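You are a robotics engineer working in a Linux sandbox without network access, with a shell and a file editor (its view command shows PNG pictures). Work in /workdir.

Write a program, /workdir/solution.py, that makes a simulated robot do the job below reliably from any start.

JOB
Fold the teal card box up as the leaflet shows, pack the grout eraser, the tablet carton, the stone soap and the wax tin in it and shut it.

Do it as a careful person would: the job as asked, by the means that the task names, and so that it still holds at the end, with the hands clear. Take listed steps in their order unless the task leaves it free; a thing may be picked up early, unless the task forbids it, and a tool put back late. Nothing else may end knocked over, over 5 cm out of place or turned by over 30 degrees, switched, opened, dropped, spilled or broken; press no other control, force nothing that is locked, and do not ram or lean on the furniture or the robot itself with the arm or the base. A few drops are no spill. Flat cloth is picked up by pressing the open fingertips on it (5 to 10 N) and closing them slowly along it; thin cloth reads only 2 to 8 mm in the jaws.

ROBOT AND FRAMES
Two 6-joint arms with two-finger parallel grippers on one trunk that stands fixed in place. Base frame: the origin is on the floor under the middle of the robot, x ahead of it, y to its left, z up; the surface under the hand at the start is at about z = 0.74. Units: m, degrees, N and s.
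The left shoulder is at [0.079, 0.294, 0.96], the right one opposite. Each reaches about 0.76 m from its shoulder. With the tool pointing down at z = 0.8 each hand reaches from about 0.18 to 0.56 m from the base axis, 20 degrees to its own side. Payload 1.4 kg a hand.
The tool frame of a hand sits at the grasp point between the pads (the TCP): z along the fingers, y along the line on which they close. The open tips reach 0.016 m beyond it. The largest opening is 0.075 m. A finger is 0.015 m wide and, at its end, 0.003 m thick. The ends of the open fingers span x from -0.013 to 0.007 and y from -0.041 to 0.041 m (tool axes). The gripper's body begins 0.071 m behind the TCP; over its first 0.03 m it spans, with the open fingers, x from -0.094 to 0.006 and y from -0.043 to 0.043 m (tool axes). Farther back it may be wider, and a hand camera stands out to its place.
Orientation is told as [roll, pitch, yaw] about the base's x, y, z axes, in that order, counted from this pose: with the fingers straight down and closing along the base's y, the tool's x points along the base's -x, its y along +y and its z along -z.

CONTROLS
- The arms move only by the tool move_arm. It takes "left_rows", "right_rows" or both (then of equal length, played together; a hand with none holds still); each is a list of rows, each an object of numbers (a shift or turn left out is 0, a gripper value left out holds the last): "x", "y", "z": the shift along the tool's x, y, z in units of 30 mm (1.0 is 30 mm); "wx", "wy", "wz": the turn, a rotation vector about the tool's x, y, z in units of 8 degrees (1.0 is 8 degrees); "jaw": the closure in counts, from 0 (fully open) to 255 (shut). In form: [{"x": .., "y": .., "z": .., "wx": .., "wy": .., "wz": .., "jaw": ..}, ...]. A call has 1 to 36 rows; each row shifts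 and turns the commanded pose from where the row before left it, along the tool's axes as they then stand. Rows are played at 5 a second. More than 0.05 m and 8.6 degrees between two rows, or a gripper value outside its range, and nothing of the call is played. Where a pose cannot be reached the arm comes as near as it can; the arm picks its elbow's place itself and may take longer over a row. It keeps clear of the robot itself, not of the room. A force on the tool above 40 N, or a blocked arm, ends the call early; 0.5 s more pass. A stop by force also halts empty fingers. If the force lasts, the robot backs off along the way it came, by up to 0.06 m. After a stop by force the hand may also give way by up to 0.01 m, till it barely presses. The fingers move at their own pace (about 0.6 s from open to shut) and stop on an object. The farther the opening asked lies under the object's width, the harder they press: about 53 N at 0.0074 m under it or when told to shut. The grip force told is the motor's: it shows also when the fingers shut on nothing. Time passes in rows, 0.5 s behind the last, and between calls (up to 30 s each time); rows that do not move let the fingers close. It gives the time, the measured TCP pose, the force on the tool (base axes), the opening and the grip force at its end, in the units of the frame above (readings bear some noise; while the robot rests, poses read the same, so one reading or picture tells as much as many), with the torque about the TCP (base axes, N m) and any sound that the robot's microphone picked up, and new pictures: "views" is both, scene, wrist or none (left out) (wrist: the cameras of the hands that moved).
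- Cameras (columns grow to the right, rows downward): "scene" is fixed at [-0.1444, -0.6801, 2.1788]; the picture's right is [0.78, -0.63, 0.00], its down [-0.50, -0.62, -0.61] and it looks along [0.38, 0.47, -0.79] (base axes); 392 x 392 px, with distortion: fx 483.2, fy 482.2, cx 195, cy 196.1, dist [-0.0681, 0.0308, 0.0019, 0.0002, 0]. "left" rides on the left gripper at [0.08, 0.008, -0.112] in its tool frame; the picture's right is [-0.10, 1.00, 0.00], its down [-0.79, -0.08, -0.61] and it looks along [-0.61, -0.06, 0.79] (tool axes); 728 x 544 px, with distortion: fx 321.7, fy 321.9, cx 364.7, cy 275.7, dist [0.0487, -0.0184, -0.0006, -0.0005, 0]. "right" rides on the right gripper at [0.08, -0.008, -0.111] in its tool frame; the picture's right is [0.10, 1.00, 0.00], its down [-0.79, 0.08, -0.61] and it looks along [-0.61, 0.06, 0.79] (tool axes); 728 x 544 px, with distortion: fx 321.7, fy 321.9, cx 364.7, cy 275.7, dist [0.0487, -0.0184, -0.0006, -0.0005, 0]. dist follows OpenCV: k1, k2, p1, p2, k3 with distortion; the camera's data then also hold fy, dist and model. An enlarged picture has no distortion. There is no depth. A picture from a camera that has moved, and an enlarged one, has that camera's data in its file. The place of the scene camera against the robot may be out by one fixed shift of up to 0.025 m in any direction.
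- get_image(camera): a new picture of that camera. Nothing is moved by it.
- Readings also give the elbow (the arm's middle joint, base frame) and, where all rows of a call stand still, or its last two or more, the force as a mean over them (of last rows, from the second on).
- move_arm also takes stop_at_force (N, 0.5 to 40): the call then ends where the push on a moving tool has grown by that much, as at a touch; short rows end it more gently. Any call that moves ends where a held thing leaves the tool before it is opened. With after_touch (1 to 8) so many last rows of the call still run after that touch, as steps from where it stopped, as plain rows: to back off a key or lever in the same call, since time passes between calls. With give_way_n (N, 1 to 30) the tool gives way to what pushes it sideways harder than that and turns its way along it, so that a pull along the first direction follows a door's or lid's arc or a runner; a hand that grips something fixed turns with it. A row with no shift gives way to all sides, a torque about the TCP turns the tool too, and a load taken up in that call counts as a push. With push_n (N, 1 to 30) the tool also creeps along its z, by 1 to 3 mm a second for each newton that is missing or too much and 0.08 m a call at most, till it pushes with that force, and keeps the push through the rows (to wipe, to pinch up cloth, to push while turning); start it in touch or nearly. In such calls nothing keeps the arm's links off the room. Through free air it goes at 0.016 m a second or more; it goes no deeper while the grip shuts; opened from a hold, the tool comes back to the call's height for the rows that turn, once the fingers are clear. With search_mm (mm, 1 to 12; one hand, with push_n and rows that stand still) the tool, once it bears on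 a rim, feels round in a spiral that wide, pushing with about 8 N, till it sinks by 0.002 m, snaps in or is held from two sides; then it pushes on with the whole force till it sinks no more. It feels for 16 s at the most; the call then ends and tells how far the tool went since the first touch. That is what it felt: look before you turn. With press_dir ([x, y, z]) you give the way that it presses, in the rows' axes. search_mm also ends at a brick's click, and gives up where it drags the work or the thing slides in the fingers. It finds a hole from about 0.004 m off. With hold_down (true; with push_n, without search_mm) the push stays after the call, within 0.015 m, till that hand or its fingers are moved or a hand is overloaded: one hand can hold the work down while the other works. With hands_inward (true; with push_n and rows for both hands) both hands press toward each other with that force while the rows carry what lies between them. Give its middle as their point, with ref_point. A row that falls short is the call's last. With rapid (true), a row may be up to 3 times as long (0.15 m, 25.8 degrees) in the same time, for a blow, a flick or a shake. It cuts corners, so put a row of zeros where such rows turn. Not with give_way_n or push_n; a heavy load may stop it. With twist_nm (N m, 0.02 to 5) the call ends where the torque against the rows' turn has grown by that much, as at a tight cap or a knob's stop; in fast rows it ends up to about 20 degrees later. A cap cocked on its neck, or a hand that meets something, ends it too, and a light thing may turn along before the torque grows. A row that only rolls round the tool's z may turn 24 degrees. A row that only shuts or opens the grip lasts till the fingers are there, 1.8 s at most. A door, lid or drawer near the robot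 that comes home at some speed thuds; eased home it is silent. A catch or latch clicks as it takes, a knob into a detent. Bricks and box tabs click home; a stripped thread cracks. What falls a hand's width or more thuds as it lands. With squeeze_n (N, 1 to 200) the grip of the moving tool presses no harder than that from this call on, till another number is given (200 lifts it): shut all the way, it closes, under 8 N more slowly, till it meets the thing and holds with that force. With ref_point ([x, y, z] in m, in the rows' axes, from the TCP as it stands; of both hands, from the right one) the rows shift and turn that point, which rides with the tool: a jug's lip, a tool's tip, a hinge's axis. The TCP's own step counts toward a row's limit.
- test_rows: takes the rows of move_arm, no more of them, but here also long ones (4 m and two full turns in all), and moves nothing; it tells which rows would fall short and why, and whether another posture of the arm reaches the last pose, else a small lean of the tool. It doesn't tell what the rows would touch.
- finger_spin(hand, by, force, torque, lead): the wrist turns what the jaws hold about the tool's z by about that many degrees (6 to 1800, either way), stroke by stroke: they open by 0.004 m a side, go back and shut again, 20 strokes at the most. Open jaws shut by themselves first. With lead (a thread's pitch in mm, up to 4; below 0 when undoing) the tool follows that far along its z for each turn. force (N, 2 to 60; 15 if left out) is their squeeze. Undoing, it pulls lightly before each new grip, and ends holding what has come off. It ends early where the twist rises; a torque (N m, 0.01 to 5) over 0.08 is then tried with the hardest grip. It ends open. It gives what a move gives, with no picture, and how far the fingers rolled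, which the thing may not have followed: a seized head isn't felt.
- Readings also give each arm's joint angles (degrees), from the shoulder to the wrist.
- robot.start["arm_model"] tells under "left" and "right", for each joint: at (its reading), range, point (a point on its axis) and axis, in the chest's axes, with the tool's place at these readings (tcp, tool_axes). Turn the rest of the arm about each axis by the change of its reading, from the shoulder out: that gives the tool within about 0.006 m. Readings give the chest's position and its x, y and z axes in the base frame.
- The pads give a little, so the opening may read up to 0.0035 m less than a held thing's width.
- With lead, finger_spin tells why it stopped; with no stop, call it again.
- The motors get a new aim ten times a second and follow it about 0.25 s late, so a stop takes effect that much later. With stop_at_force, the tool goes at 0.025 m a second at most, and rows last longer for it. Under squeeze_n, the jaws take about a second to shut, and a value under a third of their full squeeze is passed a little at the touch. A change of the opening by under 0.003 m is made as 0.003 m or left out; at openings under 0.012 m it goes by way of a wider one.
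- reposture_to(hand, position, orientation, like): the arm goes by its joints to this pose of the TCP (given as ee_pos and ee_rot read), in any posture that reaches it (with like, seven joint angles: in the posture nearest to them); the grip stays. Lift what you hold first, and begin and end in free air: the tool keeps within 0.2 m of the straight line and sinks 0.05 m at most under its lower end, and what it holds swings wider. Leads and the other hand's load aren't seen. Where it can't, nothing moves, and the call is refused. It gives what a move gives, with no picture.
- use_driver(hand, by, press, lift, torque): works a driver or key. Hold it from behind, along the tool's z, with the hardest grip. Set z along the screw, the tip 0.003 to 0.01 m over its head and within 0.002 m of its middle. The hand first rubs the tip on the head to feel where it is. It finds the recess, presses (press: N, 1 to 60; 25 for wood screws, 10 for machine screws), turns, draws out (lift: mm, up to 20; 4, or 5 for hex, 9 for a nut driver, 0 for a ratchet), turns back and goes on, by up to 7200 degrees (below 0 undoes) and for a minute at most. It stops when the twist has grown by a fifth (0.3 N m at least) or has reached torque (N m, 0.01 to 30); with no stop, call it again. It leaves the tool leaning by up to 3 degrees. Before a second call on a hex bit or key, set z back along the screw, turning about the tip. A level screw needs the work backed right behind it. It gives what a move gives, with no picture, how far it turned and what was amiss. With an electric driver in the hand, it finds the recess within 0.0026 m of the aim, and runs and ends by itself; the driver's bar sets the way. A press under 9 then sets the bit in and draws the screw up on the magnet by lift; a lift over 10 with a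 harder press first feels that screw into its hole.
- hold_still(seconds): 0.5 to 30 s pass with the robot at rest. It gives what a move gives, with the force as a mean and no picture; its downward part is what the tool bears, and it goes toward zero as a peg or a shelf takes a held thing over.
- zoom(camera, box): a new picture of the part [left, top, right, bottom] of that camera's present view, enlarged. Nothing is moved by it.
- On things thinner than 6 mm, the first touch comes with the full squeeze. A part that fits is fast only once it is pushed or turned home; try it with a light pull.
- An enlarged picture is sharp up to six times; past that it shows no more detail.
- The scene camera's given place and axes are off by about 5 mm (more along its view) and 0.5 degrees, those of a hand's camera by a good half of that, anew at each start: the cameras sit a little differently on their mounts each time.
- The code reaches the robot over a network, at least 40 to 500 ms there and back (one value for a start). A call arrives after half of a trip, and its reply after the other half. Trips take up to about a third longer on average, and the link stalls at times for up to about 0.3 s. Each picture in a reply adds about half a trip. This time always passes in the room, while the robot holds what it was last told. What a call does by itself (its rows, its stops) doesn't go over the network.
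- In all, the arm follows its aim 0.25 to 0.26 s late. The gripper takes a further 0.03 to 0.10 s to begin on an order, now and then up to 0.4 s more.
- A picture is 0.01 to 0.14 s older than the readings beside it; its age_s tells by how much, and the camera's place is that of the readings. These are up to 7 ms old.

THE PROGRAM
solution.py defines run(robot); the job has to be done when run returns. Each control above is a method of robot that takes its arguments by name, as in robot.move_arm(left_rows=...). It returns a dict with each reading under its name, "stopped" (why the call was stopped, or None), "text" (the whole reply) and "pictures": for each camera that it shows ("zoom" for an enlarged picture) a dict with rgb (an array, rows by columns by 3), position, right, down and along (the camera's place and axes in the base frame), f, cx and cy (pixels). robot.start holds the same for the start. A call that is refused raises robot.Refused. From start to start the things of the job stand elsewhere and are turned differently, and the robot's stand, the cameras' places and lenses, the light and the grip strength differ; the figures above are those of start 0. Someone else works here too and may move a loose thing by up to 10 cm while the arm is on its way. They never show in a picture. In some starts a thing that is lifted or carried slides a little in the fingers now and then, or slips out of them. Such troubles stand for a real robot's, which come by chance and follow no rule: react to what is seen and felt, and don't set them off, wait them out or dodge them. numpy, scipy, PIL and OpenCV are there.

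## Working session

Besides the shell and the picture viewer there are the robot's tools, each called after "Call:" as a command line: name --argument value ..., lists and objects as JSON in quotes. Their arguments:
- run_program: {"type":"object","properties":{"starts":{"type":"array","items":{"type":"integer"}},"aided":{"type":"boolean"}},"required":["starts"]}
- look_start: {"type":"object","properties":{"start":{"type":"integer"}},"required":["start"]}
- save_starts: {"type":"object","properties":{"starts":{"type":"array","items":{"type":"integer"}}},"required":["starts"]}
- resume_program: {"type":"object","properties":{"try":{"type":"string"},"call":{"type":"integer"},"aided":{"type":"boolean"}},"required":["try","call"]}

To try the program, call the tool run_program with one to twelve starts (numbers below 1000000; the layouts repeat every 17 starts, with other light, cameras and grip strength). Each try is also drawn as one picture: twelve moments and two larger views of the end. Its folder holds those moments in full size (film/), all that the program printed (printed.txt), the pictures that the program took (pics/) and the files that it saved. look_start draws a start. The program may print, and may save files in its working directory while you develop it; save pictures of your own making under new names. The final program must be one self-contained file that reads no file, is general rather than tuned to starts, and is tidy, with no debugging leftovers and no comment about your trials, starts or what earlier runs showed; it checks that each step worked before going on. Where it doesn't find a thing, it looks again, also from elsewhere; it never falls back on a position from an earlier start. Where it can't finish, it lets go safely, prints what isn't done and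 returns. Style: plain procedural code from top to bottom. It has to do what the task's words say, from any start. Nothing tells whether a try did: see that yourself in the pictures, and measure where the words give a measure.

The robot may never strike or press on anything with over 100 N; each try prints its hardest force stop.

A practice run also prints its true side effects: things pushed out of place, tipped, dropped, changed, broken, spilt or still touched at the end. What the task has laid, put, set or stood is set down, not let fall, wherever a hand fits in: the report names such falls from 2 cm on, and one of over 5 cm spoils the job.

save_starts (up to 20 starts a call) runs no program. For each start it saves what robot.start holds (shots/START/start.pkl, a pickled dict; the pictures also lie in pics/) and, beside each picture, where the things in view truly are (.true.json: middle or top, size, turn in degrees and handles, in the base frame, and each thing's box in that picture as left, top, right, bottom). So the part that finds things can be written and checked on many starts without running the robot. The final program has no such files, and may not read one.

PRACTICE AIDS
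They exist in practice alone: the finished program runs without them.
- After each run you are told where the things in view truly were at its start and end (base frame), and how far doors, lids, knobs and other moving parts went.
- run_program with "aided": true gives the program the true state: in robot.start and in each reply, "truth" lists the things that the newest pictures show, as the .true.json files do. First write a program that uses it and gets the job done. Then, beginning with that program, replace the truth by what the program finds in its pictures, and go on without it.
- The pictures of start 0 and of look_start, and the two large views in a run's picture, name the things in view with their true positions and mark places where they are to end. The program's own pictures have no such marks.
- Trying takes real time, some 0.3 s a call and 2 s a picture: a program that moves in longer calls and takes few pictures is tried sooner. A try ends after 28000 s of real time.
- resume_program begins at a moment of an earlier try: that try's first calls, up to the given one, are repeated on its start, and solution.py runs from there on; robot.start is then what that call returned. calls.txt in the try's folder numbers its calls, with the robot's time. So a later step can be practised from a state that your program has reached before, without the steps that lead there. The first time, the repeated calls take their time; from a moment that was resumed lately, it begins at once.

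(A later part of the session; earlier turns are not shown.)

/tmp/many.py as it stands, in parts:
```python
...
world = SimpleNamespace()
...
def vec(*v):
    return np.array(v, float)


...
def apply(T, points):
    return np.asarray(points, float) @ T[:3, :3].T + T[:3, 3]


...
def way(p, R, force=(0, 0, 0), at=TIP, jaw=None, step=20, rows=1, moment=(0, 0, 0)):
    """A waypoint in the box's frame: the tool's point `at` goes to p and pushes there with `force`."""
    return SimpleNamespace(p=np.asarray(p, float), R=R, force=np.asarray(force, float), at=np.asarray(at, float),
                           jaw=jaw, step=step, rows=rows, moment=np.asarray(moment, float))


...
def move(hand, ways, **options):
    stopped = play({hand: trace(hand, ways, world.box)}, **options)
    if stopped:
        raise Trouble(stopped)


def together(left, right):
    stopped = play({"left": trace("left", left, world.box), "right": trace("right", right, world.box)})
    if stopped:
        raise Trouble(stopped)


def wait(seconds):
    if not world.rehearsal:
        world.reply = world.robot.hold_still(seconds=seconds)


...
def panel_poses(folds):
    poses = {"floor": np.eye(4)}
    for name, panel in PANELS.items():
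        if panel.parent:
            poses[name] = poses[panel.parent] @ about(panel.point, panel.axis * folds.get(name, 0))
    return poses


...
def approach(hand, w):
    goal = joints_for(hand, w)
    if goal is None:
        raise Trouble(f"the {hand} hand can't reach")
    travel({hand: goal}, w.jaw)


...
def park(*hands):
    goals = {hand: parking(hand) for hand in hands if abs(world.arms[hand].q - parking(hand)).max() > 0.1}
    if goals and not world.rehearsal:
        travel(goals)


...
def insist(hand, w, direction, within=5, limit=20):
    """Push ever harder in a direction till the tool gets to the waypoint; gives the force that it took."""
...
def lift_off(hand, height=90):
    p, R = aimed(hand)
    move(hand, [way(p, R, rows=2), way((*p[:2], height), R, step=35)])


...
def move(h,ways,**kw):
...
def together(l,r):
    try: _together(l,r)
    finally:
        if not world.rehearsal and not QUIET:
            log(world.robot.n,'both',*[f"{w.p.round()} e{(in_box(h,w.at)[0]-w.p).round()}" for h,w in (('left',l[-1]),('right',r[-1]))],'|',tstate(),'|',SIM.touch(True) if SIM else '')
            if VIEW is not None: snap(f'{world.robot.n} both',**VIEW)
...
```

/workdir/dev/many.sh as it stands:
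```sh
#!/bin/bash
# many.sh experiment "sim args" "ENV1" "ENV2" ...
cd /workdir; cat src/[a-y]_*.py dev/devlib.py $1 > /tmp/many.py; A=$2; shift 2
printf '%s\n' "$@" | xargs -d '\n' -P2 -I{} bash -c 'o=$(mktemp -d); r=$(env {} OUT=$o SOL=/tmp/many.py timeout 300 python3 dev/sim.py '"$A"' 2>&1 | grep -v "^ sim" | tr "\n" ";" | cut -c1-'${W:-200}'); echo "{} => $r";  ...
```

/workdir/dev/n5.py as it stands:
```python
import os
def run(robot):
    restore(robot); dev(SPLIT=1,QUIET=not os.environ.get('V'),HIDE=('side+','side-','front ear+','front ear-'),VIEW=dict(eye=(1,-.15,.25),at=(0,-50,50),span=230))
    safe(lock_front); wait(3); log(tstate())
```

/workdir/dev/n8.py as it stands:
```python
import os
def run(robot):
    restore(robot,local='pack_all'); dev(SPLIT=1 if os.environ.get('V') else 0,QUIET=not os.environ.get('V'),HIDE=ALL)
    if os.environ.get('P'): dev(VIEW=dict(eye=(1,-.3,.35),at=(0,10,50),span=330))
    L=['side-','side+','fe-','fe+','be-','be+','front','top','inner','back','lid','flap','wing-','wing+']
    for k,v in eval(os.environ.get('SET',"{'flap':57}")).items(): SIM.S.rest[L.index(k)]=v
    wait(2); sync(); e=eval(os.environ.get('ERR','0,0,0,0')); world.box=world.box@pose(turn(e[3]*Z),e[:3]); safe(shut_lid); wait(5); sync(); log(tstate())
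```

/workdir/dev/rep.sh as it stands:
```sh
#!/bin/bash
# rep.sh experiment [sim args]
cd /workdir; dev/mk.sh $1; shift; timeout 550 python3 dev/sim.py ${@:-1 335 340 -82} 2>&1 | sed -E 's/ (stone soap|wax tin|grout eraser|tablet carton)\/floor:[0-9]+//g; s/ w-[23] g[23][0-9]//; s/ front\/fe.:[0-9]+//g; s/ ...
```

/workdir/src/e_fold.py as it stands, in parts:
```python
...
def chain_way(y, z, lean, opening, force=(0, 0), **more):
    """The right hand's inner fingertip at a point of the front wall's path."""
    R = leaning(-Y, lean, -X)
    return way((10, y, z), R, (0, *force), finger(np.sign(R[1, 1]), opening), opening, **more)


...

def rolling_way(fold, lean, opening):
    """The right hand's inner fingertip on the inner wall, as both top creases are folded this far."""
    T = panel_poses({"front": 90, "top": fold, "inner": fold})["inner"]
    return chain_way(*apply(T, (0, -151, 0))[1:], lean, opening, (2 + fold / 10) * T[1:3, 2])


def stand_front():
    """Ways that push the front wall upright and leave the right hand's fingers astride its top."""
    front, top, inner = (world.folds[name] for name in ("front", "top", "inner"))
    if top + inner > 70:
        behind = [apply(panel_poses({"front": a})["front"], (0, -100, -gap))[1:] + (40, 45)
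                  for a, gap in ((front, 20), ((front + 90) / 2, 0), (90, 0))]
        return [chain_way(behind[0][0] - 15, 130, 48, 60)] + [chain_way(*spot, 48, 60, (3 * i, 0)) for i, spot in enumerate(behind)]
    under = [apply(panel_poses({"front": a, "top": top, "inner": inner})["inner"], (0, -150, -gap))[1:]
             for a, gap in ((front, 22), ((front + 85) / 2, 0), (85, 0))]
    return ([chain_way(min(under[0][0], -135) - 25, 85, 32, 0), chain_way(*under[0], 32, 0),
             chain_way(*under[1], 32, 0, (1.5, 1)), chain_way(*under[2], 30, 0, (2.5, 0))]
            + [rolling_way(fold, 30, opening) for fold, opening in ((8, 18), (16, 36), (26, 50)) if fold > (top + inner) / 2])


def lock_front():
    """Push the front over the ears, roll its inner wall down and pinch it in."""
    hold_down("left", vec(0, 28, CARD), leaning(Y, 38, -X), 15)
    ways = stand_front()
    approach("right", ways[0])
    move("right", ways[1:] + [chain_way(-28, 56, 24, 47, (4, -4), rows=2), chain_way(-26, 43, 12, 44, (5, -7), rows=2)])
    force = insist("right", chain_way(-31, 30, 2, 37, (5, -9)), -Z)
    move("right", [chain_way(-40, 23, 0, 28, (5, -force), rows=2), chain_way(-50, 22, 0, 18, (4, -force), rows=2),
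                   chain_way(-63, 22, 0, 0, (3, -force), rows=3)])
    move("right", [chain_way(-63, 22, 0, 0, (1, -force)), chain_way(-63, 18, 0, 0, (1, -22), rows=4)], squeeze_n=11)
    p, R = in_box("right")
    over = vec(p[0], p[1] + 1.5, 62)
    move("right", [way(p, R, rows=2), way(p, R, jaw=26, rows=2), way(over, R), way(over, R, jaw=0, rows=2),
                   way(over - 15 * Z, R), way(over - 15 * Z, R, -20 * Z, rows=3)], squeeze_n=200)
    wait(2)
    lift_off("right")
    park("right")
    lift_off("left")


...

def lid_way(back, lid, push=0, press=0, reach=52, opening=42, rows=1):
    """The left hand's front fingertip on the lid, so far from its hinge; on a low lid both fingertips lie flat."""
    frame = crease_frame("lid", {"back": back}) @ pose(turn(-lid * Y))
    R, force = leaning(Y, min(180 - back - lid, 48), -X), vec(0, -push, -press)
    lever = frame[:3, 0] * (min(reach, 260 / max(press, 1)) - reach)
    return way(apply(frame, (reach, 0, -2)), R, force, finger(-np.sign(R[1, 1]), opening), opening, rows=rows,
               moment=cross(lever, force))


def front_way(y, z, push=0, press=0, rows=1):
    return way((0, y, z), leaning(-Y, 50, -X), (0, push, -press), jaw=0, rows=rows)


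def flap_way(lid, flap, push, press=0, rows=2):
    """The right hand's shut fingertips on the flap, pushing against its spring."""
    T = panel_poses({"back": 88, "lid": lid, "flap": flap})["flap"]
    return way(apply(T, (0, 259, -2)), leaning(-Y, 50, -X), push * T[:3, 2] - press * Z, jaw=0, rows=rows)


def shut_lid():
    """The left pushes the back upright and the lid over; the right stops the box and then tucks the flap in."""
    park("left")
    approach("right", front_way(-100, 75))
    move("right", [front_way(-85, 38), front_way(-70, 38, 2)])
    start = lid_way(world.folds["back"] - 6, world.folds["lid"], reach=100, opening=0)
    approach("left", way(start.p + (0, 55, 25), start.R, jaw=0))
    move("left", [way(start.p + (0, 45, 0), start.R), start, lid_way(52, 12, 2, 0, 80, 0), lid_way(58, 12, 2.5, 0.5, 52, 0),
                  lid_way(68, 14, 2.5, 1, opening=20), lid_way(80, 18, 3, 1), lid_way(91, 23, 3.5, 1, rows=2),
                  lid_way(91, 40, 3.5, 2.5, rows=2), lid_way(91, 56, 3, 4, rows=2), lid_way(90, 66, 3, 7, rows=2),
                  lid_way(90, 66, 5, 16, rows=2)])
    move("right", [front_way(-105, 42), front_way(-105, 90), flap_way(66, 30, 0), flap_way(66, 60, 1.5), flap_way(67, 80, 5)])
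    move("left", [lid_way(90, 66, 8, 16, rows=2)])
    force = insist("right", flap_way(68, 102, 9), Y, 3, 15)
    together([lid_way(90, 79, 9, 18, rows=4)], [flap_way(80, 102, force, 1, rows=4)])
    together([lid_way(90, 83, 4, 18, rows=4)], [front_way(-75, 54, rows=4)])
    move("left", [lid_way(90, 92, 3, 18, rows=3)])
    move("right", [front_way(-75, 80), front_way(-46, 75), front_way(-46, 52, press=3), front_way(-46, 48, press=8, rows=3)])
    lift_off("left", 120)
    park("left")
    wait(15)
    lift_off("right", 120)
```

```bash
cd /workdir; python3 - <<'E'
p='src/e_fold.py'; s=open(p).read()
s=s.replace('apply(T, (0, 259, -2))','apply(T, (0, 260, -2))').replace('panel_poses({"back": 88, "lid": lid, "flap": flap})','panel_poses({"back": 91 - push / 2, "lid": lid, "flap": flap})')
a=s.index('    move("right", [front_way(-105, 42)'); b=s.index('    lift_off("left", 120)')
s=s[:a]+'''    move("right", [front_way(-105, 42), front_way(-100, 95), flap_way(66, 56, 0), flap_way(68, 70, 3), flap_way(70, 85, 6)])
    move("left", [lid_way(90, 66, 8, 16, rows=2)])
    force = insist("right", flap_way(71, 102, 9), Y, 3, 15)
    together([lid_way(90, 78, 9, 17, rows=4)], [flap_way(81, 102, force, 1, rows=4)])
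    together([lid_way(90, 81, 4, 17, rows=4)], [front_way(-75, 54, rows=4)])
    move("right", [front_way(-100, 90)])
    move("left", [lid_way(90, 90, 3, 17, rows=3)])
    wait(15)
    lift_off("left", 120)
'''
open(p,'w').write(s)
E
K=1.35 V=1 W=220 dev/rep.sh dev/n8.py 1 | sed 's/ wing.:91//g; s/shut_lid //' | tail -16;  dev/many.sh dev/n8.py 1 MU=.35 MU=.75 K=.7 K=1 ERR=0,4,3,0 ERR=0,-4,-3,2 ERR=3,4,-3,-2 ERR=-3,-4,3,0 PAD=.6 | sed 's/ wing.:91//g'
```

```text
125 r [0 -100 95] e[1 1 2] r[0 0 0] F[0 -1 -2] | box 1,-3,-0 back:91 lid:66 flap:57 | l.f-/lid:8 back/be+:4 back/be-:4 l.f+/lid:25
126 r [0 -70 84] e[-2 -1 -1] r[0 0 0] F[-2 -6 4] | box 1,-5,-0 back:90 lid:66 flap:61 | l.f-/lid:8 back/be+:2 back/be-:2 l.f+/lid:24 r.f-/flap:2
127 r [0 -66 77] e[-2 -3 -2] r[-1 0 0] F[-2 -9 6] | box 1,-5,-0 back:88 lid:70 flap:68 | l.f+/lid:16 l.f-/lid:4 r.f-/flap:4
128 r [0 -60 72] e[-2 -2 0] r[0 0 0] F[-2 -13 8] | box 1,-5,-0 back:85 lid:74 flap:79 | l.f+/lid:17 r.f+/flap:8 r.f-/flap:4 wing+/be+:4 wing-/be-:4
129 l [0 20 70] e[2 2 -3] r[1 -1 0] F[0 8 12] w42 g1 | box 1,-5,-0 back:85 lid:74 flap:79 | l.f+/lid:15 r.f+/flap:8 wing+/be+:3 wing-/be-:3
130 insist r [0 -52 69] e[-1 -4 1] r[0 1 0] F[-2 -19 9] | box 1,-4,-0 back:84 lid:73 flap:95 | l.f+/lid:18 r.f+/flap:14 wing+/be+:4 wing-/be-:4
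131 insist r [0 -52 69] e[-1 -3 1] r[0 1 0] F[-2 -20 8] | box 1,-4,-0 back:84 lid:73 flap:96 | l.f+/lid:18 r.f+/flap:15 wing+/be+:5 wing-/be-:4 l.f-/lid:2
132 insist r [0 -52 69] e[-1 -3 1] r[0 1 0] F[-2 -20 8] | box 1,-4,-0 back:84 lid:73 flap:98 | l.f+/lid:14 l.f-/lid:4 r.f+/flap:15 wing+/be+:5 wing-/be-:5
133 both [ 0. 16. 60.] e[ 2.  1. -2.] [  0. -53.  51.] e[-1. -6. -4.] | box 1,-4,-0 back:86 lid:82 flap:98 | l.f+/lid:18 l.f-/lid:5 r.f+/flap:16 wing+/be+:7 wing-/be-:7
134 both [ 0. 15. 57.] e[ 2. -4.  0.] [  0. -75.  54.] e[2. 1. 1.] | box 1,-8,-0 back:86 lid:84 flap:90 | l.f+/lid:34 l.f-/lid:28 r.f+/flap:15 back/be+:1 back/be-:1 wing+/be+:7 wing-/be-:7 r.f-/top:11 r
135 r [0 -100 90] e[1 0 1] r[0 0 0] F[2 5 -4] | box 1,-8,-0 back:86 lid:84 flap:89 | l.f+/lid:18 l.f-/lid:9 inner/flap:9 wing+/be+:4 wing-/be-:4
136 l [0 14 49] e[3 -9 1] r[-2 0 0] F[-1 3 19] w42 g0 | box 1,-12,-0 back:87 lid:90 flap:86 | l.f+/lid:45 l.f-/lid:19 inner/flap:13 wing+/be+:4 wing-/be-:4
138 lift_off l [0 36 49] e[3 -8 1] r[-1 0 0] F[-1 -1 2] w42 g1 | box 1,-12,-0 back:87 lid:91 flap:86 | l.f+/lid:15 l.f-/lid:5 inner/flap:7 wing+/be+:5 wing-/be-:5
139 lift_off l [0 36 120] e[1 -2 2] r[0 0 0] F[-1 -1 -3] w42 g0 | box 1,-12,-0 back:87 lid:91 flap:86 | l.f-/lid:4 inner/flap:7 wing+/be+:5 wing-/be-:5
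box 0,0,0 back:87 lid:91 flap:86
 sim 351 s real 10 s
MU=.75 => box 0,0,0 z-0 t0 back:87 lid:91 flap:85;
MU=.35 => box 0,0,0 z-0 t0 back:87 lid:91 flap:85;
K=.7 => box 0,0,0 z-0 t0 back:87 lid:92 flap:85;
K=1 => box 0,0,0 z-0 t0 back:87 lid:91 flap:85;
ERR=0,4,3,0 => box 0,0,0 z-0 t0 back:87 lid:91 flap:86;
ERR=0,-4,-3,2 => box 0,0,0 z-0 t0 back:87 lid:91 flap:85;
ERR=3,4,-3,-2 => box 0,0,0 z-0 t0 back:87 lid:91 flap:85;
ERR=-3,-4,3,0 => box 0,0,0 z-0 t0 back:86 lid:78 flap:87;
PAD=.6 => box 0,0,0 z-0 t0 back:87 lid:91 flap:85;
```

```bash
cd /workdir; python3 - <<'E'
p='src/e_fold.py'; s=open(p).read()
a=s.index('def shut_lid'); 
s=s[:a]+'''def lower_lid():
    """The right hand stops the box while the left pushes the back upright and the lid over, so that the wings go in."""
    park("left")
    approach("right", front_way(-105, 75))
    move("right", [front_way(-85, 38), front_way(-70, 38, 2)])
    back, lid = world.folds["back"], world.folds["lid"]
    path = [lid_way(*stop) for stop in ((52, 12, 2, 0, 80, 0), (58, 12, 2.5, 0.5, 52, 0), (68, 14, 2.5, 1, 52, 20),
                                        (80, 18, 3, 1), (91, 23, 3.5, 1), (91, 40, 3.5, 2.5), (91, 56, 3, 4))
            if stop[0] + stop[1] > back + lid]
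    start = lid_way(back - 6, lid, 0, 0, 100, 0) if back + lid < 70 else lid_way(back, lid - 10, 0, 0, 52, 42 * (back + lid > 95))
    off = vec(0, 45, 0) if back + lid < 100 else vec(0, 15, 25)
    approach("left", way(start.p + off + (0, 10, 25), start.R, at=start.at, jaw=start.jaw))
    move("left", [way(start.p + off, start.R, at=start.at), start] + path + [lid_way(90, 66, 3, 7), lid_way(90, 66, 4, 16)])


def tuck_flap():
    """The left holds the lid half shut, the right bends the flap in, and both bring it down behind the front wall."""
    move("right", [front_way(-105, 42), front_way(-100, 95), flap_way(66, 56, 0), flap_way(68, 70, 3), flap_way(70, 85, 6)])
    move("left", [lid_way(90, 66, 8, 16)])
    force = insist("right", flap_way(71, 102, 9), Y, 3, 15)
    together([lid_way(90, 78, 9, 17, rows=4)], [flap_way(81, 102, force, 1, rows=4)])
    together([lid_way(90, 81, 3, 17, rows=4)], [front_way(-75, 54, rows=4)])
    move("right", [front_way(-110, 100)])
    park("right")


def shut_lid():
    """Bring the lid down with its wings and flap inside, and press it level with both fingertips."""
    lid = world.folds["lid"]
    if lid < 72 or world.folds["flap"] < 74:
        lower_lid()
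        tuck_flap()
    else:
        start = lid_way(88, lid)
        approach("left", way(start.p + 50 * Z, start.R, at=start.at, jaw=start.jaw))
        move("left", [start, lid_way(88, lid + 3, 1, 17)])
    move("left", [lid_way(89, 91, 1, 18, rows=4)])
    wait(12)
    lift_off("left", 120)
'''
s=s.replace('reach=52, opening=42, rows=1)','reach=52, opening=42, rows=2)')
open(p,'w').write(s)
E
dev/many.sh dev/n8.py 1 K=1 ERR=-3,-4,3,0 "SET={'flap':57,'back':50,'lid':35}" "SET={'flap':57,'back':76,'lid':58}" "SET={'flap':50,'back':48,'lid':12}"  "SET={'flap':66,'wing+':86,'wing-':86}" | sed 's/ wing.:91//g'
V=1 TOP=90 W=200 dev/rep.sh dev/n5.py 1 365 140 -9 side+=88 side-=88 fe+=91 fe-=91 front=39 seed=90 | sed -n 6,20p | sed 's/l.f-.floor:..//; s/lock_front//';  V=1 TOP=140 W=200 dev/rep.sh dev/n5.py 1 365 140 -9 side+=88 side-=88 fe+=91 fe-=91 front=47 top=24 inner=12 | head -12 | sed 's/l.f-.floor:..//; s/lock_front//'
```

```text
K=1 => box 0,0,0 z-0 t0 back:87 lid:91 flap:85;
SET={'flap':57,'back':50,'lid':35} => Traceback (most recent call last):;  File "/workdir/dev/sim.py", line 147, in <module>;    try: G['run'](r);         ~~~~~~~~^^^;  File "/tmp/many.py", line 1291, in run;    for k,v in eval(os.environ
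SET={'flap':57,'back':76,'lid':58} => Traceback (most recent call last):;  File "/workdir/dev/sim.py", line 147, in <module>;    try: G['run'](r);         ~~~~~~~~^^^;  File "/tmp/many.py", line 1291, in run;    for k,v in eval(os.environ
SET={'flap':50,'back':48,'lid':12} => Traceback (most recent call last):;  File "/workdir/dev/sim.py", line 147, in <module>;    try: G['run'](r);         ~~~~~~~~^^^;  File "/tmp/many.py", line 1291, in run;    for k,v in eval(os.environ
SET={'flap':66,'wing+':86,'wing-':86} => Traceback (most recent call last):;  File "/workdir/dev/sim.py", line 147, in <module>;    try: G['run'](r);         ~~~~~~~~^^^;  File "/tmp/many.py", line 1291, in run;    for k,v in eval(os.environ
ERR=-3,-4,3,0 => box 0,0,0 z-0 t0 back:86 lid:78 flap:87;
9  r [10 -58 85] e[1 1 0] r[0 0 0] F[-1 -6 3] w18 g1 | box 0,-0,-0 front:78 inner:19 top:23 |  r.f-/inner:2 r.f+/inner:2
10  r [10 -49 81] e[1 3 0] r[0 -1 0] F[0 -3 4] w36 g1 | box 0,-0,-0 front:78 inner:23 top:33 |  r.f+/inner:2
11  r [10 -39 74] e[1 1 -5] r[0 0 0] F[-1 -5 5] w50 g0 | box 0,-0,-0 front:72 inner:27 top:56 |  r.f+/inner:2
12  r [10 -28 56] e[1 5 11] r[1 0 0] F[-2 -8 9] w47 g1 | box 0,-0,-0 front:91 inner:21 top:47 |  r.f+/inner:3 r.f-/front:7
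13  r [10 -26 43] e[1 4 13] r[1 0 0] F[-1 -8 13] w44 g1 | box 0,0,0 front:91 inner:27 top:55 |  r.f+/inner:2 r.f-/front:26 r.f-/top:11
14 insist r [10 -31 30] e[1 3 18] r[1 0 0] F[-1 -8 16] w37 g1 | box 0,0,0 front:91 inner:32 top:63 |  r.f+/inner:6 r.f-/front:12 r.f-/top:6 hh59
15 insist r [10 -31 30] e[1 3 18] r[1 -1 0] F[-1 -7 23] w37 g1 | box 0,0,0 front:91 inner:33 top:62 |  r.f+/inner:3 r.f-/front:20 r.f-/top:4 hh57
16 insist r [10 -31 30] e[1 3 18] r[1 -1 0] F[-1 -7 27] w37 g1 | box 0,0,0 front:91 inner:33 top:61 |  r.f+/inner:3 r.f-/front:25 r.f-/top:5 hh56
17  r [10 -40 23] e[1 3 23] r[1 0 0] F[-1 -8 29] w29 g4 | box 0,0,0 front:91 inner:36 top:64 |  r.f+/inner:7 r.f-/front:25 r.f-/top:11
18  r [10 -50 22] e[1 4 24] r[1 0 0] F[0 -3 25] w19 g7 | box 0,0,0 front:91 inner:40 top:66 |  r.f+/inner:20 r.f-/front:25 r.f-/top:9
19  r [10 -63 22] e[1 3 24] r[2 0 0] F[0 -3 25] w10 g53 | box 0,0,0 front:91 inner:58 top:75 |  r.f+/inner:44 r.f-/front:21 r.f-/top:61
20  r [10 -63 22] e[1 4 24] r[2 0 0] F[0 -1 25] w10 g11 | box 0,0,0 front:91 inner:47 top:80 |  r.f+/inner:43 r.f-/front:18 r.f-/top:52
21  r [10 -63 18] e[1 4 28] r[2 0 0] F[-1 -3 33] w10 g11 | box 0,0,0 front:91 inner:47 top:79 |  r.f+/inner:18 r.f-/front:21 r.f-/top:12
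22  r [11 -59 46] e[0 -1 0] r[0 0 0] F[0 -1 -2] w8 g53 | box 0,0,0 front:91 inner:39 top:85 |  r.f+/inner:43 r.f-/front:23 r.f-/top:54
23  r [11 -59 46] e[1 -4 9] r[0 0 0] F[-1 -2 1] w26 g1 | box 0,0,0 front:71 inner:42 top:56 |  r.f+/inner:43 r.f-/top:53
3 hold_down l [0 28 10] e[-2 -1 -1] r[0 0 0] F[1 0 2] | box 0,-0,0 front:47 inner:12 top:24 | 
4 hold_down l [0 28 3] e[-1 1 1] r[0 0 0] F[1 1 19] w-2 g40 | box -0,-0,0 front:47 inner:12 top:24 | 
6  r [10 -127 69] e[-2 1 -1] r[0 0 0] F[-2 -3 3] | box 0,-0,0 front:47 inner:12 top:24 | 
7  r [10 -80 81] e[1 6 7] r[1 -1 0] F[-2 -4 3] | box 0,-0,0 front:63 inner:17 top:30 |  r.f-/inner:1
8  r [10 -53 81] e[-1 10 7] r[2 -1 0] F[-2 -4 3] | box -0,-0,0 front:46 inner:12 top:24 |  r.f-/inner:2 r.f+/inner:1
9  r [10 -39 74] e[-5 0 -11] r[-1 1 0] F[0 1 2] w50 g0 | box -0,-0,0 front:36 inner:9 top:21 |  r.f-/inner:1
10  r [10 -28 56] e[-5 7 -7] r[0 0 0] F[-2 -3 3] w47 g0 | box -0,-0,0 front:42 inner:11 top:22 |  r.f-/inner:2
11  r [10 -26 43] e[-8 7 -19] r[0 0 0] F[-2 -2 2] w44 g0 | box -0,-0,0 front:47 inner:12 top:24 |  r.f-/inner:1 hh49
12 insist r [10 -31 30] e[-8 12 -17] r[1 0 0] F[-2 -3 5] w37 g0 | box 0,-0,0 front:47 inner:12 top:24 |  r.f-/fe+:3 floor/fe+:3 hh45
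13  r [10 -40 23] e[-9 15 -12] r[2 0 0] F[-2 -3 6] w28 g0 | box 0,-0,0 front:47 inner:12 fe+:97 top:24 |  r.f-/fe+:8 floor/fe+:9 hh45
14  r [10 -50 22] e[-9 17 -12] r[2 0 0] F[-1 3 2] w18 g0 | box 0,-0,0 front:47 inner:12 fe+:98 top:24 |  r.f-/fe+:7 floor/fe+:8 hh46
15  r [10 -63 22] e[-10 13 -13] r[1 1 0] F[-1 3 1] | box 0,-0,0 front:47 inner:12 fe+:99 top:24 |  r.f-/fe+:7 floor/fe+:9 hh54
```

```bash
cd /workdir; python3 - <<'E'
p='src/e_fold.py'; s=open(p).read()
a=s.index('def rolling_way'); b=s.index('def lock_front')
s=s[:a]+'''def stand_front():
    """Ways that push the front wall upright and leave the right hand's fingers astride its top."""
    front, top, inner = (world.folds[name] for name in ("front", "top", "inner"))

    def off(name, y, gap, front=front):
        return apply(panel_poses({"front": front, "top": top, "inner": inner})[name], (0, y, -gap))[1:]

    if front + top + inner > 130:
        spots = [off("front", -100, gap, a) + (40, 45) for a, gap in ((front, 20), ((front + 90) / 2, 0), (90, 0))]
        return [chain_way(spots[0][0] - 15, 130, 48, 60)] + [chain_way(*spot, 48, 60, (3 * i, 0)) for i, spot in enumerate(spots)]
    if top + inner > 18:
        y = min(off("inner", -162, 0)[0], off("top", -112, 0)[0]) - 15
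        ways = [chain_way(y - 15, 110, 42, 50), chain_way(y, 62, 42, 50), chain_way(-62, 70, 42, 50, (2.5, 0))]
    else:
        y, z = off("inner", -150, 22)
        ways = [chain_way(y - 25, 85, 32, 0), chain_way(y, z, 32, 0),
                chain_way(*off("inner", -150, 0, (front + 85) / 2), 32, 0, (1.5, 1)),
                chain_way(*off("inner", -148, 0, 85), 32, 0, (2.5, 0)), chain_way(-60, 79, 40, 50, (3, -1), rows=3)]
    return ways + [chain_way(-43, 72, 44, 52, (3.5, -1.5)), chain_way(-32, 65, 40, 49, (5, -2.5), rows=2)]


'''+s[b:]
s=s.replace('[chain_way(-28, 56, 24, 47, (4, -4), rows=2), chain_way(-26, 43, 12, 44, (5, -7), rows=2)]','[chain_way(-27, 53, 26, 46, (6, -4), rows=2), chain_way(-26, 42, 12, 44, (6, -7), rows=2)]')
open(p,'w').write(s)
E
sed -i "s/eval(os.environ.get('SET',\"{'flap':57}\")).items()/eval('dict('+os.environ.get('SET','flap=57')+')').items()/; s/L.index(k)/L.index(k.replace('wingp','wing+').replace('wingm','wing-'))/" dev/n8.py
sed -i "s/    safe(lock_front)/    e=eval(os.environ.get('ERR','0,0,0,0')); world.box=world.box@pose(turn(e[3]*Z),e[:3]); safe(lock_front)/" dev/n5.py
B="1 365 140 -9 side+=88 side-=88 fe+=91 fe-=91"; dev/many.sh dev/n5.py "$B front=39" TOP=80 TOP=140 TOP=300 "TOP=120 ERR=0,4,3,0" "TOP=120 ERR=0,-4,-3,2" "TOP=120 ERR=0,4,-3,0" "TOP=120 ERR=0,-4,3,-2" "TOP=120 MU=.8"; dev/many.sh dev/n5.py "$B front=47 top=24 inner=12" TOP=90 TOP=200;  dev/many.sh dev/n5.py "$B front=51 top=51 inner=60" TOP=90 TOP=200;  dev/many.sh dev/n5.py "$B front=46 top=40 inner=35" TOP=90 TOP=200
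dev/many.sh dev/n8.py 1 SET=flap=57,back=50,lid=35 SET=flap=57,back=76,lid=58 SET=flap=50,back=48,lid=12 SET=flap=66,wingp=86,wingm=86 | sed 's/ wing.:91//g'
```

```text
TOP=140 =>    TEXT click;box 0,1,0 z-0 t0 front:90 inner:90 top:90;
TOP=80 =>    TEXT click;box 0,0,0 z-0 t0 front:90 inner:90 top:90;
TOP=120 ERR=0,4,3,0 =>    TEXT click;box 1,-4,0 z-0 t0 front:90 inner:90 top:90;
TOP=300 =>    TEXT click;box 0,-0,0 z-0 t0 front:90 inner:90 top:90;
TOP=120 ERR=0,-4,-3,2 =>    TEXT click;box 1,4,-2 z-0 t0 front:90 inner:90 top:90;
TOP=120 ERR=0,4,-3,0 =>    TEXT click;box 1,-4,0 z-0 t0 front:90 inner:90 top:90;
TOP=120 ERR=0,-4,3,-2 =>    TEXT click;box 0,4,2 z-0 t0 front:90 inner:90 top:90;
TOP=120 MU=.8 =>    TEXT click;box 0,-0,0 z-0 t0 front:90 inner:90 top:90;
TOP=200 =>    TEXT click;box 0,1,0 z-0 t0 front:90 inner:90 top:90;
TOP=90 =>    TEXT click;box 0,0,0 z-0 t0 front:90 inner:90 top:90;
TOP=90 =>    TEXT click;box 0,1,0 z-0 t0 front:90 inner:90 top:90;
TOP=200 =>    TEXT click;box 0,1,0 z-0 t0 front:90 inner:90 top:90;
TOP=90 => box 0,0,0 z-0 t0 front:52 inner:36 top:50;
TOP=200 => box 0,0,0 z-0 t0 front:52 inner:35 top:40;
SET=flap=57,back=76,lid=58 => box 0,0,0 z-0 t0 back:87 lid:91 flap:86;
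SET=flap=57,back=50,lid=35 => box 0,0,0 z-0 t0 back:87 lid:91 flap:85;
SET=flap=66,wingp=86,wingm=86 => box 0,0,0 z-0 t0 back:87 wing-:87 lid:91 flap:86 wing+:87;
SET=flap=50,back=48,lid=12 => box 0,0,0 z-0 t0 back:86 lid:78 flap:87;
```

```bash
cd /workdir; python3 - <<'E'
p='src/e_fold.py'; s=open(p).read()
a=s.index('        y = min(off("inner", -162'); b=s.index('    else:\n        y, z = off("inner", -150, 22)')
s=s[:a]+'''        y, z = np.minimum(off("inner", -162, 15), off("inner", -138, 15))
        ways = [chain_way(y - 20, 110, 42, 50), chain_way(y - 5, z, 42, 50)]
        ways += [chain_way(*off("inner", -138, 0, a), 42, 50, (3, -1)) for a in ((front + 85) / 2, 85)]
'''+s[b:]
open(p,'w').write(s)
E
B="1 365 140 -9 side+=88 side-=88 fe+=91 fe-=91"; dev/many.sh dev/n5.py "$B front=47 top=24 inner=2" TOP=90 TOP=200;  dev/many.sh dev/n5.py "$B front=46 top=40 inner=35" TOP=90 TOP=200
SET=flap=50,back=48,lid=12 V=1 W=220 dev/rep.sh dev/n8.py 1 | sed 's/ wing.:91//g; s/shut_lid //' | tail -11
```

```text
TOP=90 =>    TEXT click;box 0,0,0 z-0 t0 front:90 inner:90 top:90;
TOP=200 =>    TEXT click;box 0,1,0 z-0 t0 front:90 inner:90 top:90;
TOP=90 =>    TEXT click;box -0,1,-0 z-0 t0 front:90 inner:90 top:90;
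TOP=200 =>    TEXT click;box 0,0,0 z-0 t0 front:90 inner:90 top:90;
128 tuck_flap r [0 -60 72] e[-1 -2 -4] r[-1 0 0] F[-2 -10 6] | box 1,2,-0 back:85 lid:76 flap:69 | l.f+/lid:19 r.f-/flap:4 r.f+/flap:3
129 tuck_flap l [0 20 70] e[0 4 -3] r[2 0 0] F[0 8 13] w42 g1 | box 1,2,-0 back:88 lid:73 flap:74 | l.f+/lid:17 r.f+/flap:6 r.f-/flap:2
130 insist r [0 -52 69] e[-1 -2 -1] r[0 0 0] F[-2 -15 6] | box 1,2,-0 back:85 lid:74 flap:89 | l.f+/lid:21 r.f+/flap:10 wing+/be+:2 wing-/be-:2 l.f-/lid:5
131 both [ 0. 16. 60.] e[ 1. -0.  5.] [  0. -54.  48.] e[-1. -1.  8.] | box 1,2,-0 back:86 lid:78 flap:91 | l.f+/lid:19 l.f-/lid:50 r.f+/flap:18 wing+/be+:7 wing-/be-:6 inner/flap:17
132 both [ 0. 15. 57.] e[ 1. -9.  8.] [  0. -75.  54.] e[-0. -0. -1.] | box 1,-8,-1 back:86 lid:78 flap:87 | l.f-/lid:42 r.f+/flap:17 inner/flap:16 wing+/be+:6 wing-/be-:6 top/flap:13
133 tuck_flap r [0 -110 100] e[1 0 1] r[0 0 0] F[2 5 -3] | box 2,-13,-1 back:86 lid:78 flap:87 | l.f-/lid:33 top/flap:10 inner/flap:9 wing+/be+:6 wing-/be-:6
135 l [0 15 49] e[4 -26 16] r[-8 0 1] F[-2 1 26] w42 g1 | box 3,-25,-2 back:86 lid:78 flap:87 | l.f-/lid:42 top/flap:13 inner/flap:11 back/be+:1 back/be-:1 wing+/be+:9 wing-/be-:9 stone soap/be
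137 lift_off l [0 36 49] e[12 -12 8] r[-2 -2 1] F[1 -2 5] w42 g1 | box 10,-39,-5 back:86 lid:78 flap:87 | l.f-/lid:42 top/flap:12 inner/flap:11 back/be+:1 back/be-:1 wing+/be+:9 wing-/be-:9 stone soap/b
138 lift_off l [0 36 120] e[1 -2 2] r[0 0 0] F[-1 -1 -3] w42 g0 | box 10,-39,-5 back:86 lid:78 flap:87 | l.f-/lid:4 top/flap:6 wing+/be+:5 wing-/be-:5
box 0,0,0 back:59 lid:52 flap:52
 sim 349 s real 11 s
```

```bash
cd /workdir; sed -i 's/flap_way(71, 102, 9), Y, 3, 15/flap_way(72, 110, 10), Y, 3, 16/; s/flap_way(81, 102, force, 1, rows=4)/flap_way(81, 108, force, 1, rows=4)/; s/\[lid_way(90, 66, 8, 16)\]/[lid_way(90, 65, 9, 16)]/' src/e_fold.py; dev/many.sh dev/n8.py 1 SET=flap=50,back=48,lid=12 ERR=-3,-4,3,0 ERR=0,4,3,0 ERR=0,-4,-3,2 ERR=3,4,-3,-2 MU=.35 MU=.75 K=.7 K=1.35 PAD=.6 | sed 's/ wing.:91//g'; grep -n "stopped in row" -B3 runs/039_start3/log.txt | cut -c1-170 | head -12; grep -n "stopped in row" -B3 runs/039_start6/log.txt | cut -c1-170 | head -6; grep -n "stopped in row" -B4 runs/039_start13/log.txt | cut -c1-170 | head
```

```text
SET=flap=50,back=48,lid=12 => box 0,0,0 z-0 t0 back:87 lid:91 flap:85;
ERR=-3,-4,3,0 => box 0,0,0 z-0 t0 back:87 lid:91 flap:85;
ERR=0,-4,-3,2 => box 0,0,0 z-0 t0 back:87 lid:91 flap:85;
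ERR=0,4,3,0 => box 0,0,0 z-0 t0 back:87 lid:91 flap:86;
ERR=3,4,-3,-2 => box 0,0,0 z-0 t0 back:87 lid:91 flap:85;
MU=.35 => box 0,0,0 z-0 t0 back:87 lid:91 flap:85;
MU=.75 => box 0,0,0 z-0 t0 back:87 lid:91 flap:85;
K=.7 => box 0,0,0 z-0 t0 back:87 lid:92 flap:85;
PAD=.6 => box 0,0,0 z-0 t0 back:87 lid:91 flap:85;
K=1.35 => box 0,0,0 z-0 t0 back:87 lid:91 flap:86;
25-86 pry l [67 0 3] e[-5 0 -12] r[0 1 -1] F[-1 1 14] w32 g0 | box -2,0,-0 z0 t0 side+:25 | 
26-87 pry l [67 0 48] e[0 -2 -1] r[0 0 1] F[0 1 -1] w75 g0 | box -4,-0,-1 z0 t0 side+:25 | 
27-  SURVEY [370. 485.] -82 box -4,-0,-1 z0 t0 side+:25 t 166.8 n 91
28:   TEXT stopped in row 6 (left hand): the force on the tool passed its limit at 40 N (the readings are from after the stop); the commanded pose is now the measured one
29-93 bend l [69 0 13] e[52 2 5] r[1 107 0] F[0 0 0] w34 g0 | box -0,0,0 z0 t0 side+:25 | 
30:PRINT Trouble with raising a side: stopped in row 6 (left hand): the force on the tool passed its limit at 40 N (the readings are from after the stop); the commanded p
--
33-96 back_off l [147 -8 52] e[0 1 1] r[0 0 0] F[-1 0 -1] w59 g0 | box -0,0,0 z0 t0 side+:25 | 
34-97 back_off l [147 -8 112] e[1 1 1] r[0 0 0] F[0 0 -2] w59 g0 | box -0,0,0 z0 t0 side+:25 | 
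35-  SURVEY [370. 485.] -82 box -0,0,0 z0 t0 side+:25 t 181.7 n 101
36:   TEXT stopped in row 7 (left hand): the force on the tool passed its limit at 40 N (the readings are from after the stop); the commanded pose is now the measured one
37-103 bend l [69 0 13] e[42 0 5] r[0 106 0] F[0 -1 0] w33 g0 | box -3,0,0 z1 t0 side+:25 | 
3-CKPT cal 32 t 47.2 real 137
4-34 drag l [-319 -87 48] e[1 3 0] r[0 -1 0] F[0 0 -1] w0 g42 | box -271,-83,-11 z1 t0  | 
5-  SURVEY [387. 279.] -122 box -271,-83,-11 z1 t0  t 60.4 n 36
6:   TEXT stopped in row 4 (left hand): the force on the tool passed its limit at 40 N (the readings are from after the stop); the commanded pose is now the measured one
7-38 drag l [-102 -19 48] e[85 39 -43] r[-1 -1 0] F[-1 1 0] w0 g0 | box 0,-0,0 z0 t0  | 
8:PRINT Trouble with moving the box: stopped in row 4 (left hand): the force on the tool passed its limit at 40 N (the readings are from after the stop); the commanded po
34-122 pry l [99 0 1] e[0 -5 -3] r[-1 0 1] F[2 1 16] w63 g8 | box 2,-0,-0 z0 t0  | 
35-123 pry l [67 0 3] e[-6 -5 -9] r[-1 2 -1] F[0 -1 19] w43 g0 | box 2,-0,-0 z0 t0 side+:14 | 
36-124 pry l [67 0 48] e[-1 1 0] r[0 0 0] F[-1 -1 -1] w74 g0 | box 1,-1,-0 z0 t0 side+:14 | 
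37-  SURVEY [368. 344.] -79 box 1,-1,-0 z0 t0 side+:14 t 228.7 n 128
38:   TEXT stopped in row 24 (left hand): the held thing left the tool; the commanded pose is now the measured one
39-130 bend l [69 0 13] e[6 -13 -2] r[-2 25 -1] F[1 -1 2] w0 g46 | box -62,15,-8 z1 t0 side+:27 | 
40:PRINT Trouble with raising a side: stopped in row 24 (left hand): the held thing left the tool; the commanded pose is now the measured one
```

```bash
cd /workdir; for s in 2 7 13 6; do grep -E ' pry ' runs/039_start$s/log.txt | grep -E 'w6[0-9]|w5[0-9]|w3[0-9]|w4[0-9]|w2[0-9]|w7[0-4]' | sed 's/ [fb]e[+-]:-*[0-9]*?*//g; s/ z. t0//' | cut -c1-130; echo; done
```

```text
45 pry l [99 0 1] e[1 0 -3] r[0 0 0] F[0 1 17] w69 g10 | box 2,-1,1  | 
46 pry l [61 0 3] e[-9 0 -13] r[1 3 -1] F[0 1 14] w31 g0 | box 3,-1,1 side+:16 | 
62 pry l [-99 0 1] e[-3 -7 -3] r[-1 0 -1] F[-2 1 17] w60 g10 | box -3,-0,-0 | 
63 pry l [-70 0 3] e[10 -5 -12] r[-1 -2 1] F[1 1 16] w26 g0 | box -4,-0,-0 side-:2 | 
73 pry l [-99 0 1] e[1 -6 -2] r[-1 0 -1] F[0 0 15] w69 g9 | box -3,-0,-0 side-:2 | 
74 pry l [-61 0 3] e[0 -6 -7] r[-1 0 1] F[-2 1 14] w52 g3 | box -1,-0,-0 side-:60 | 

61 pry l [99 0 1] e[-1 -1 -1] r[0 0 0] F[0 0 18] w66 g9 | box 1,-0,0  | 
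62 pry l [64 0 3] e[-5 -2 -9] r[0 1 0] F[-1 1 20] w43 g0 | box 0,1,0 side+:16 | 
82 pry l [-99 0 1] e[0 0 -1] r[0 0 0] F[-1 2 17] w68 g8 | box -2,-0,0 | 
83 pry l [-62 0 3] e[9 2 -12] r[1 -2 2] F[1 -1 16] w32 g0 | box -3,-0,0 side-:4 | 
94 pry l [-99 0 1] e[-1 2 -1] r[0 0 0] F[0 1 17] w68 g8 | box -3,0,-1 side-:5 | 
95 pry l [-62 0 3] e[-2 2 -8] r[0 1 0] F[-3 0 17] w48 g3 | box 2,0,-0 side-:56 | 
96 pry l [-62 0 48] e[1 -1 -1] r[0 0 0] F[0 3 -1] w74 g0 | box 17,-2,2 side-:26 | 

111 pry l [99 0 1] e[-2 -6 -3] r[-1 0 0] F[0 0 16] w68 g7 | box 2,-0,-0  | 
112 pry l [62 0 3] e[-8 -6 -11] r[-1 2 -1] F[0 0 15] w38 g0 | box 3,0,-0  | 
122 pry l [99 0 1] e[0 -5 -3] r[-1 0 1] F[2 1 16] w63 g8 | box 2,-0,-0  | 
123 pry l [67 0 3] e[-6 -5 -9] r[-1 2 -1] F[0 -1 19] w43 g0 | box 2,-0,-0 side+:14 | 
124 pry l [67 0 48] e[-1 1 0] r[0 0 0] F[-1 -1 -1] w74 g0 | box 1,-1,-0 side+:14 | 
152 pry l [-99 0 1] e[-3 0 -2] r[0 0 0] F[-1 0 16] w58 g10 | box 0,-0,-0 | 
153 pry l [-72 0 3] e[9 0 -13] r[1 -2 0] F[1 2 19] w23 g0 | box 0,-0,-0 side-:4 | 
165 pry l [-99 0 1] e[-1 3 -2] r[1 0 0] F[-2 2 17] w66 g11 | box -3,0,-1 side-:5 | 
166 pry l [-64 0 3] e[-1 2 -8] r[1 0 0] F[-3 1 16] w48 g3 | box 4,1,-0 side-:55 | 

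56 pry l [99 0 1] e[1 2 -1] r[0 0 0] F[1 0 18] w66 g10 | box 3,0,-0  | 
57 pry l [64 0 3] e[-1 0 -7] r[0 0 0] F[-1 4 22] w49 g0 | box 3,0,-0 side+:22 | 
68 pry l [-99 0 7] e[0 -3 -3] r[-1 0 0] F[0 -1 1] w74 g0 | box -0,-0,-0 | 
73 pry l [-99 0 1] e[-2 -4 0] r[-1 0 0] F[-1 0 20] w63 g8 | box -2,-0,-0 | 
74 pry l [-67 0 3] e[5 -3 -7] r[-1 -1 1] F[0 2 18] w42 g0 | box -3,1,-0 side-:10 | 
83 pry l [-99 0 1] e[-1 0 0] r[0 0 0] F[0 0 18] w66 g9 | box -2,-0,-0 side-:10 | 
84 pry l [-64 0 3] e[-2 -1 -8] r[0 1 1] F[-1 3 17] w40 g9 | box 10,-0,-0 side-:54 | 
```

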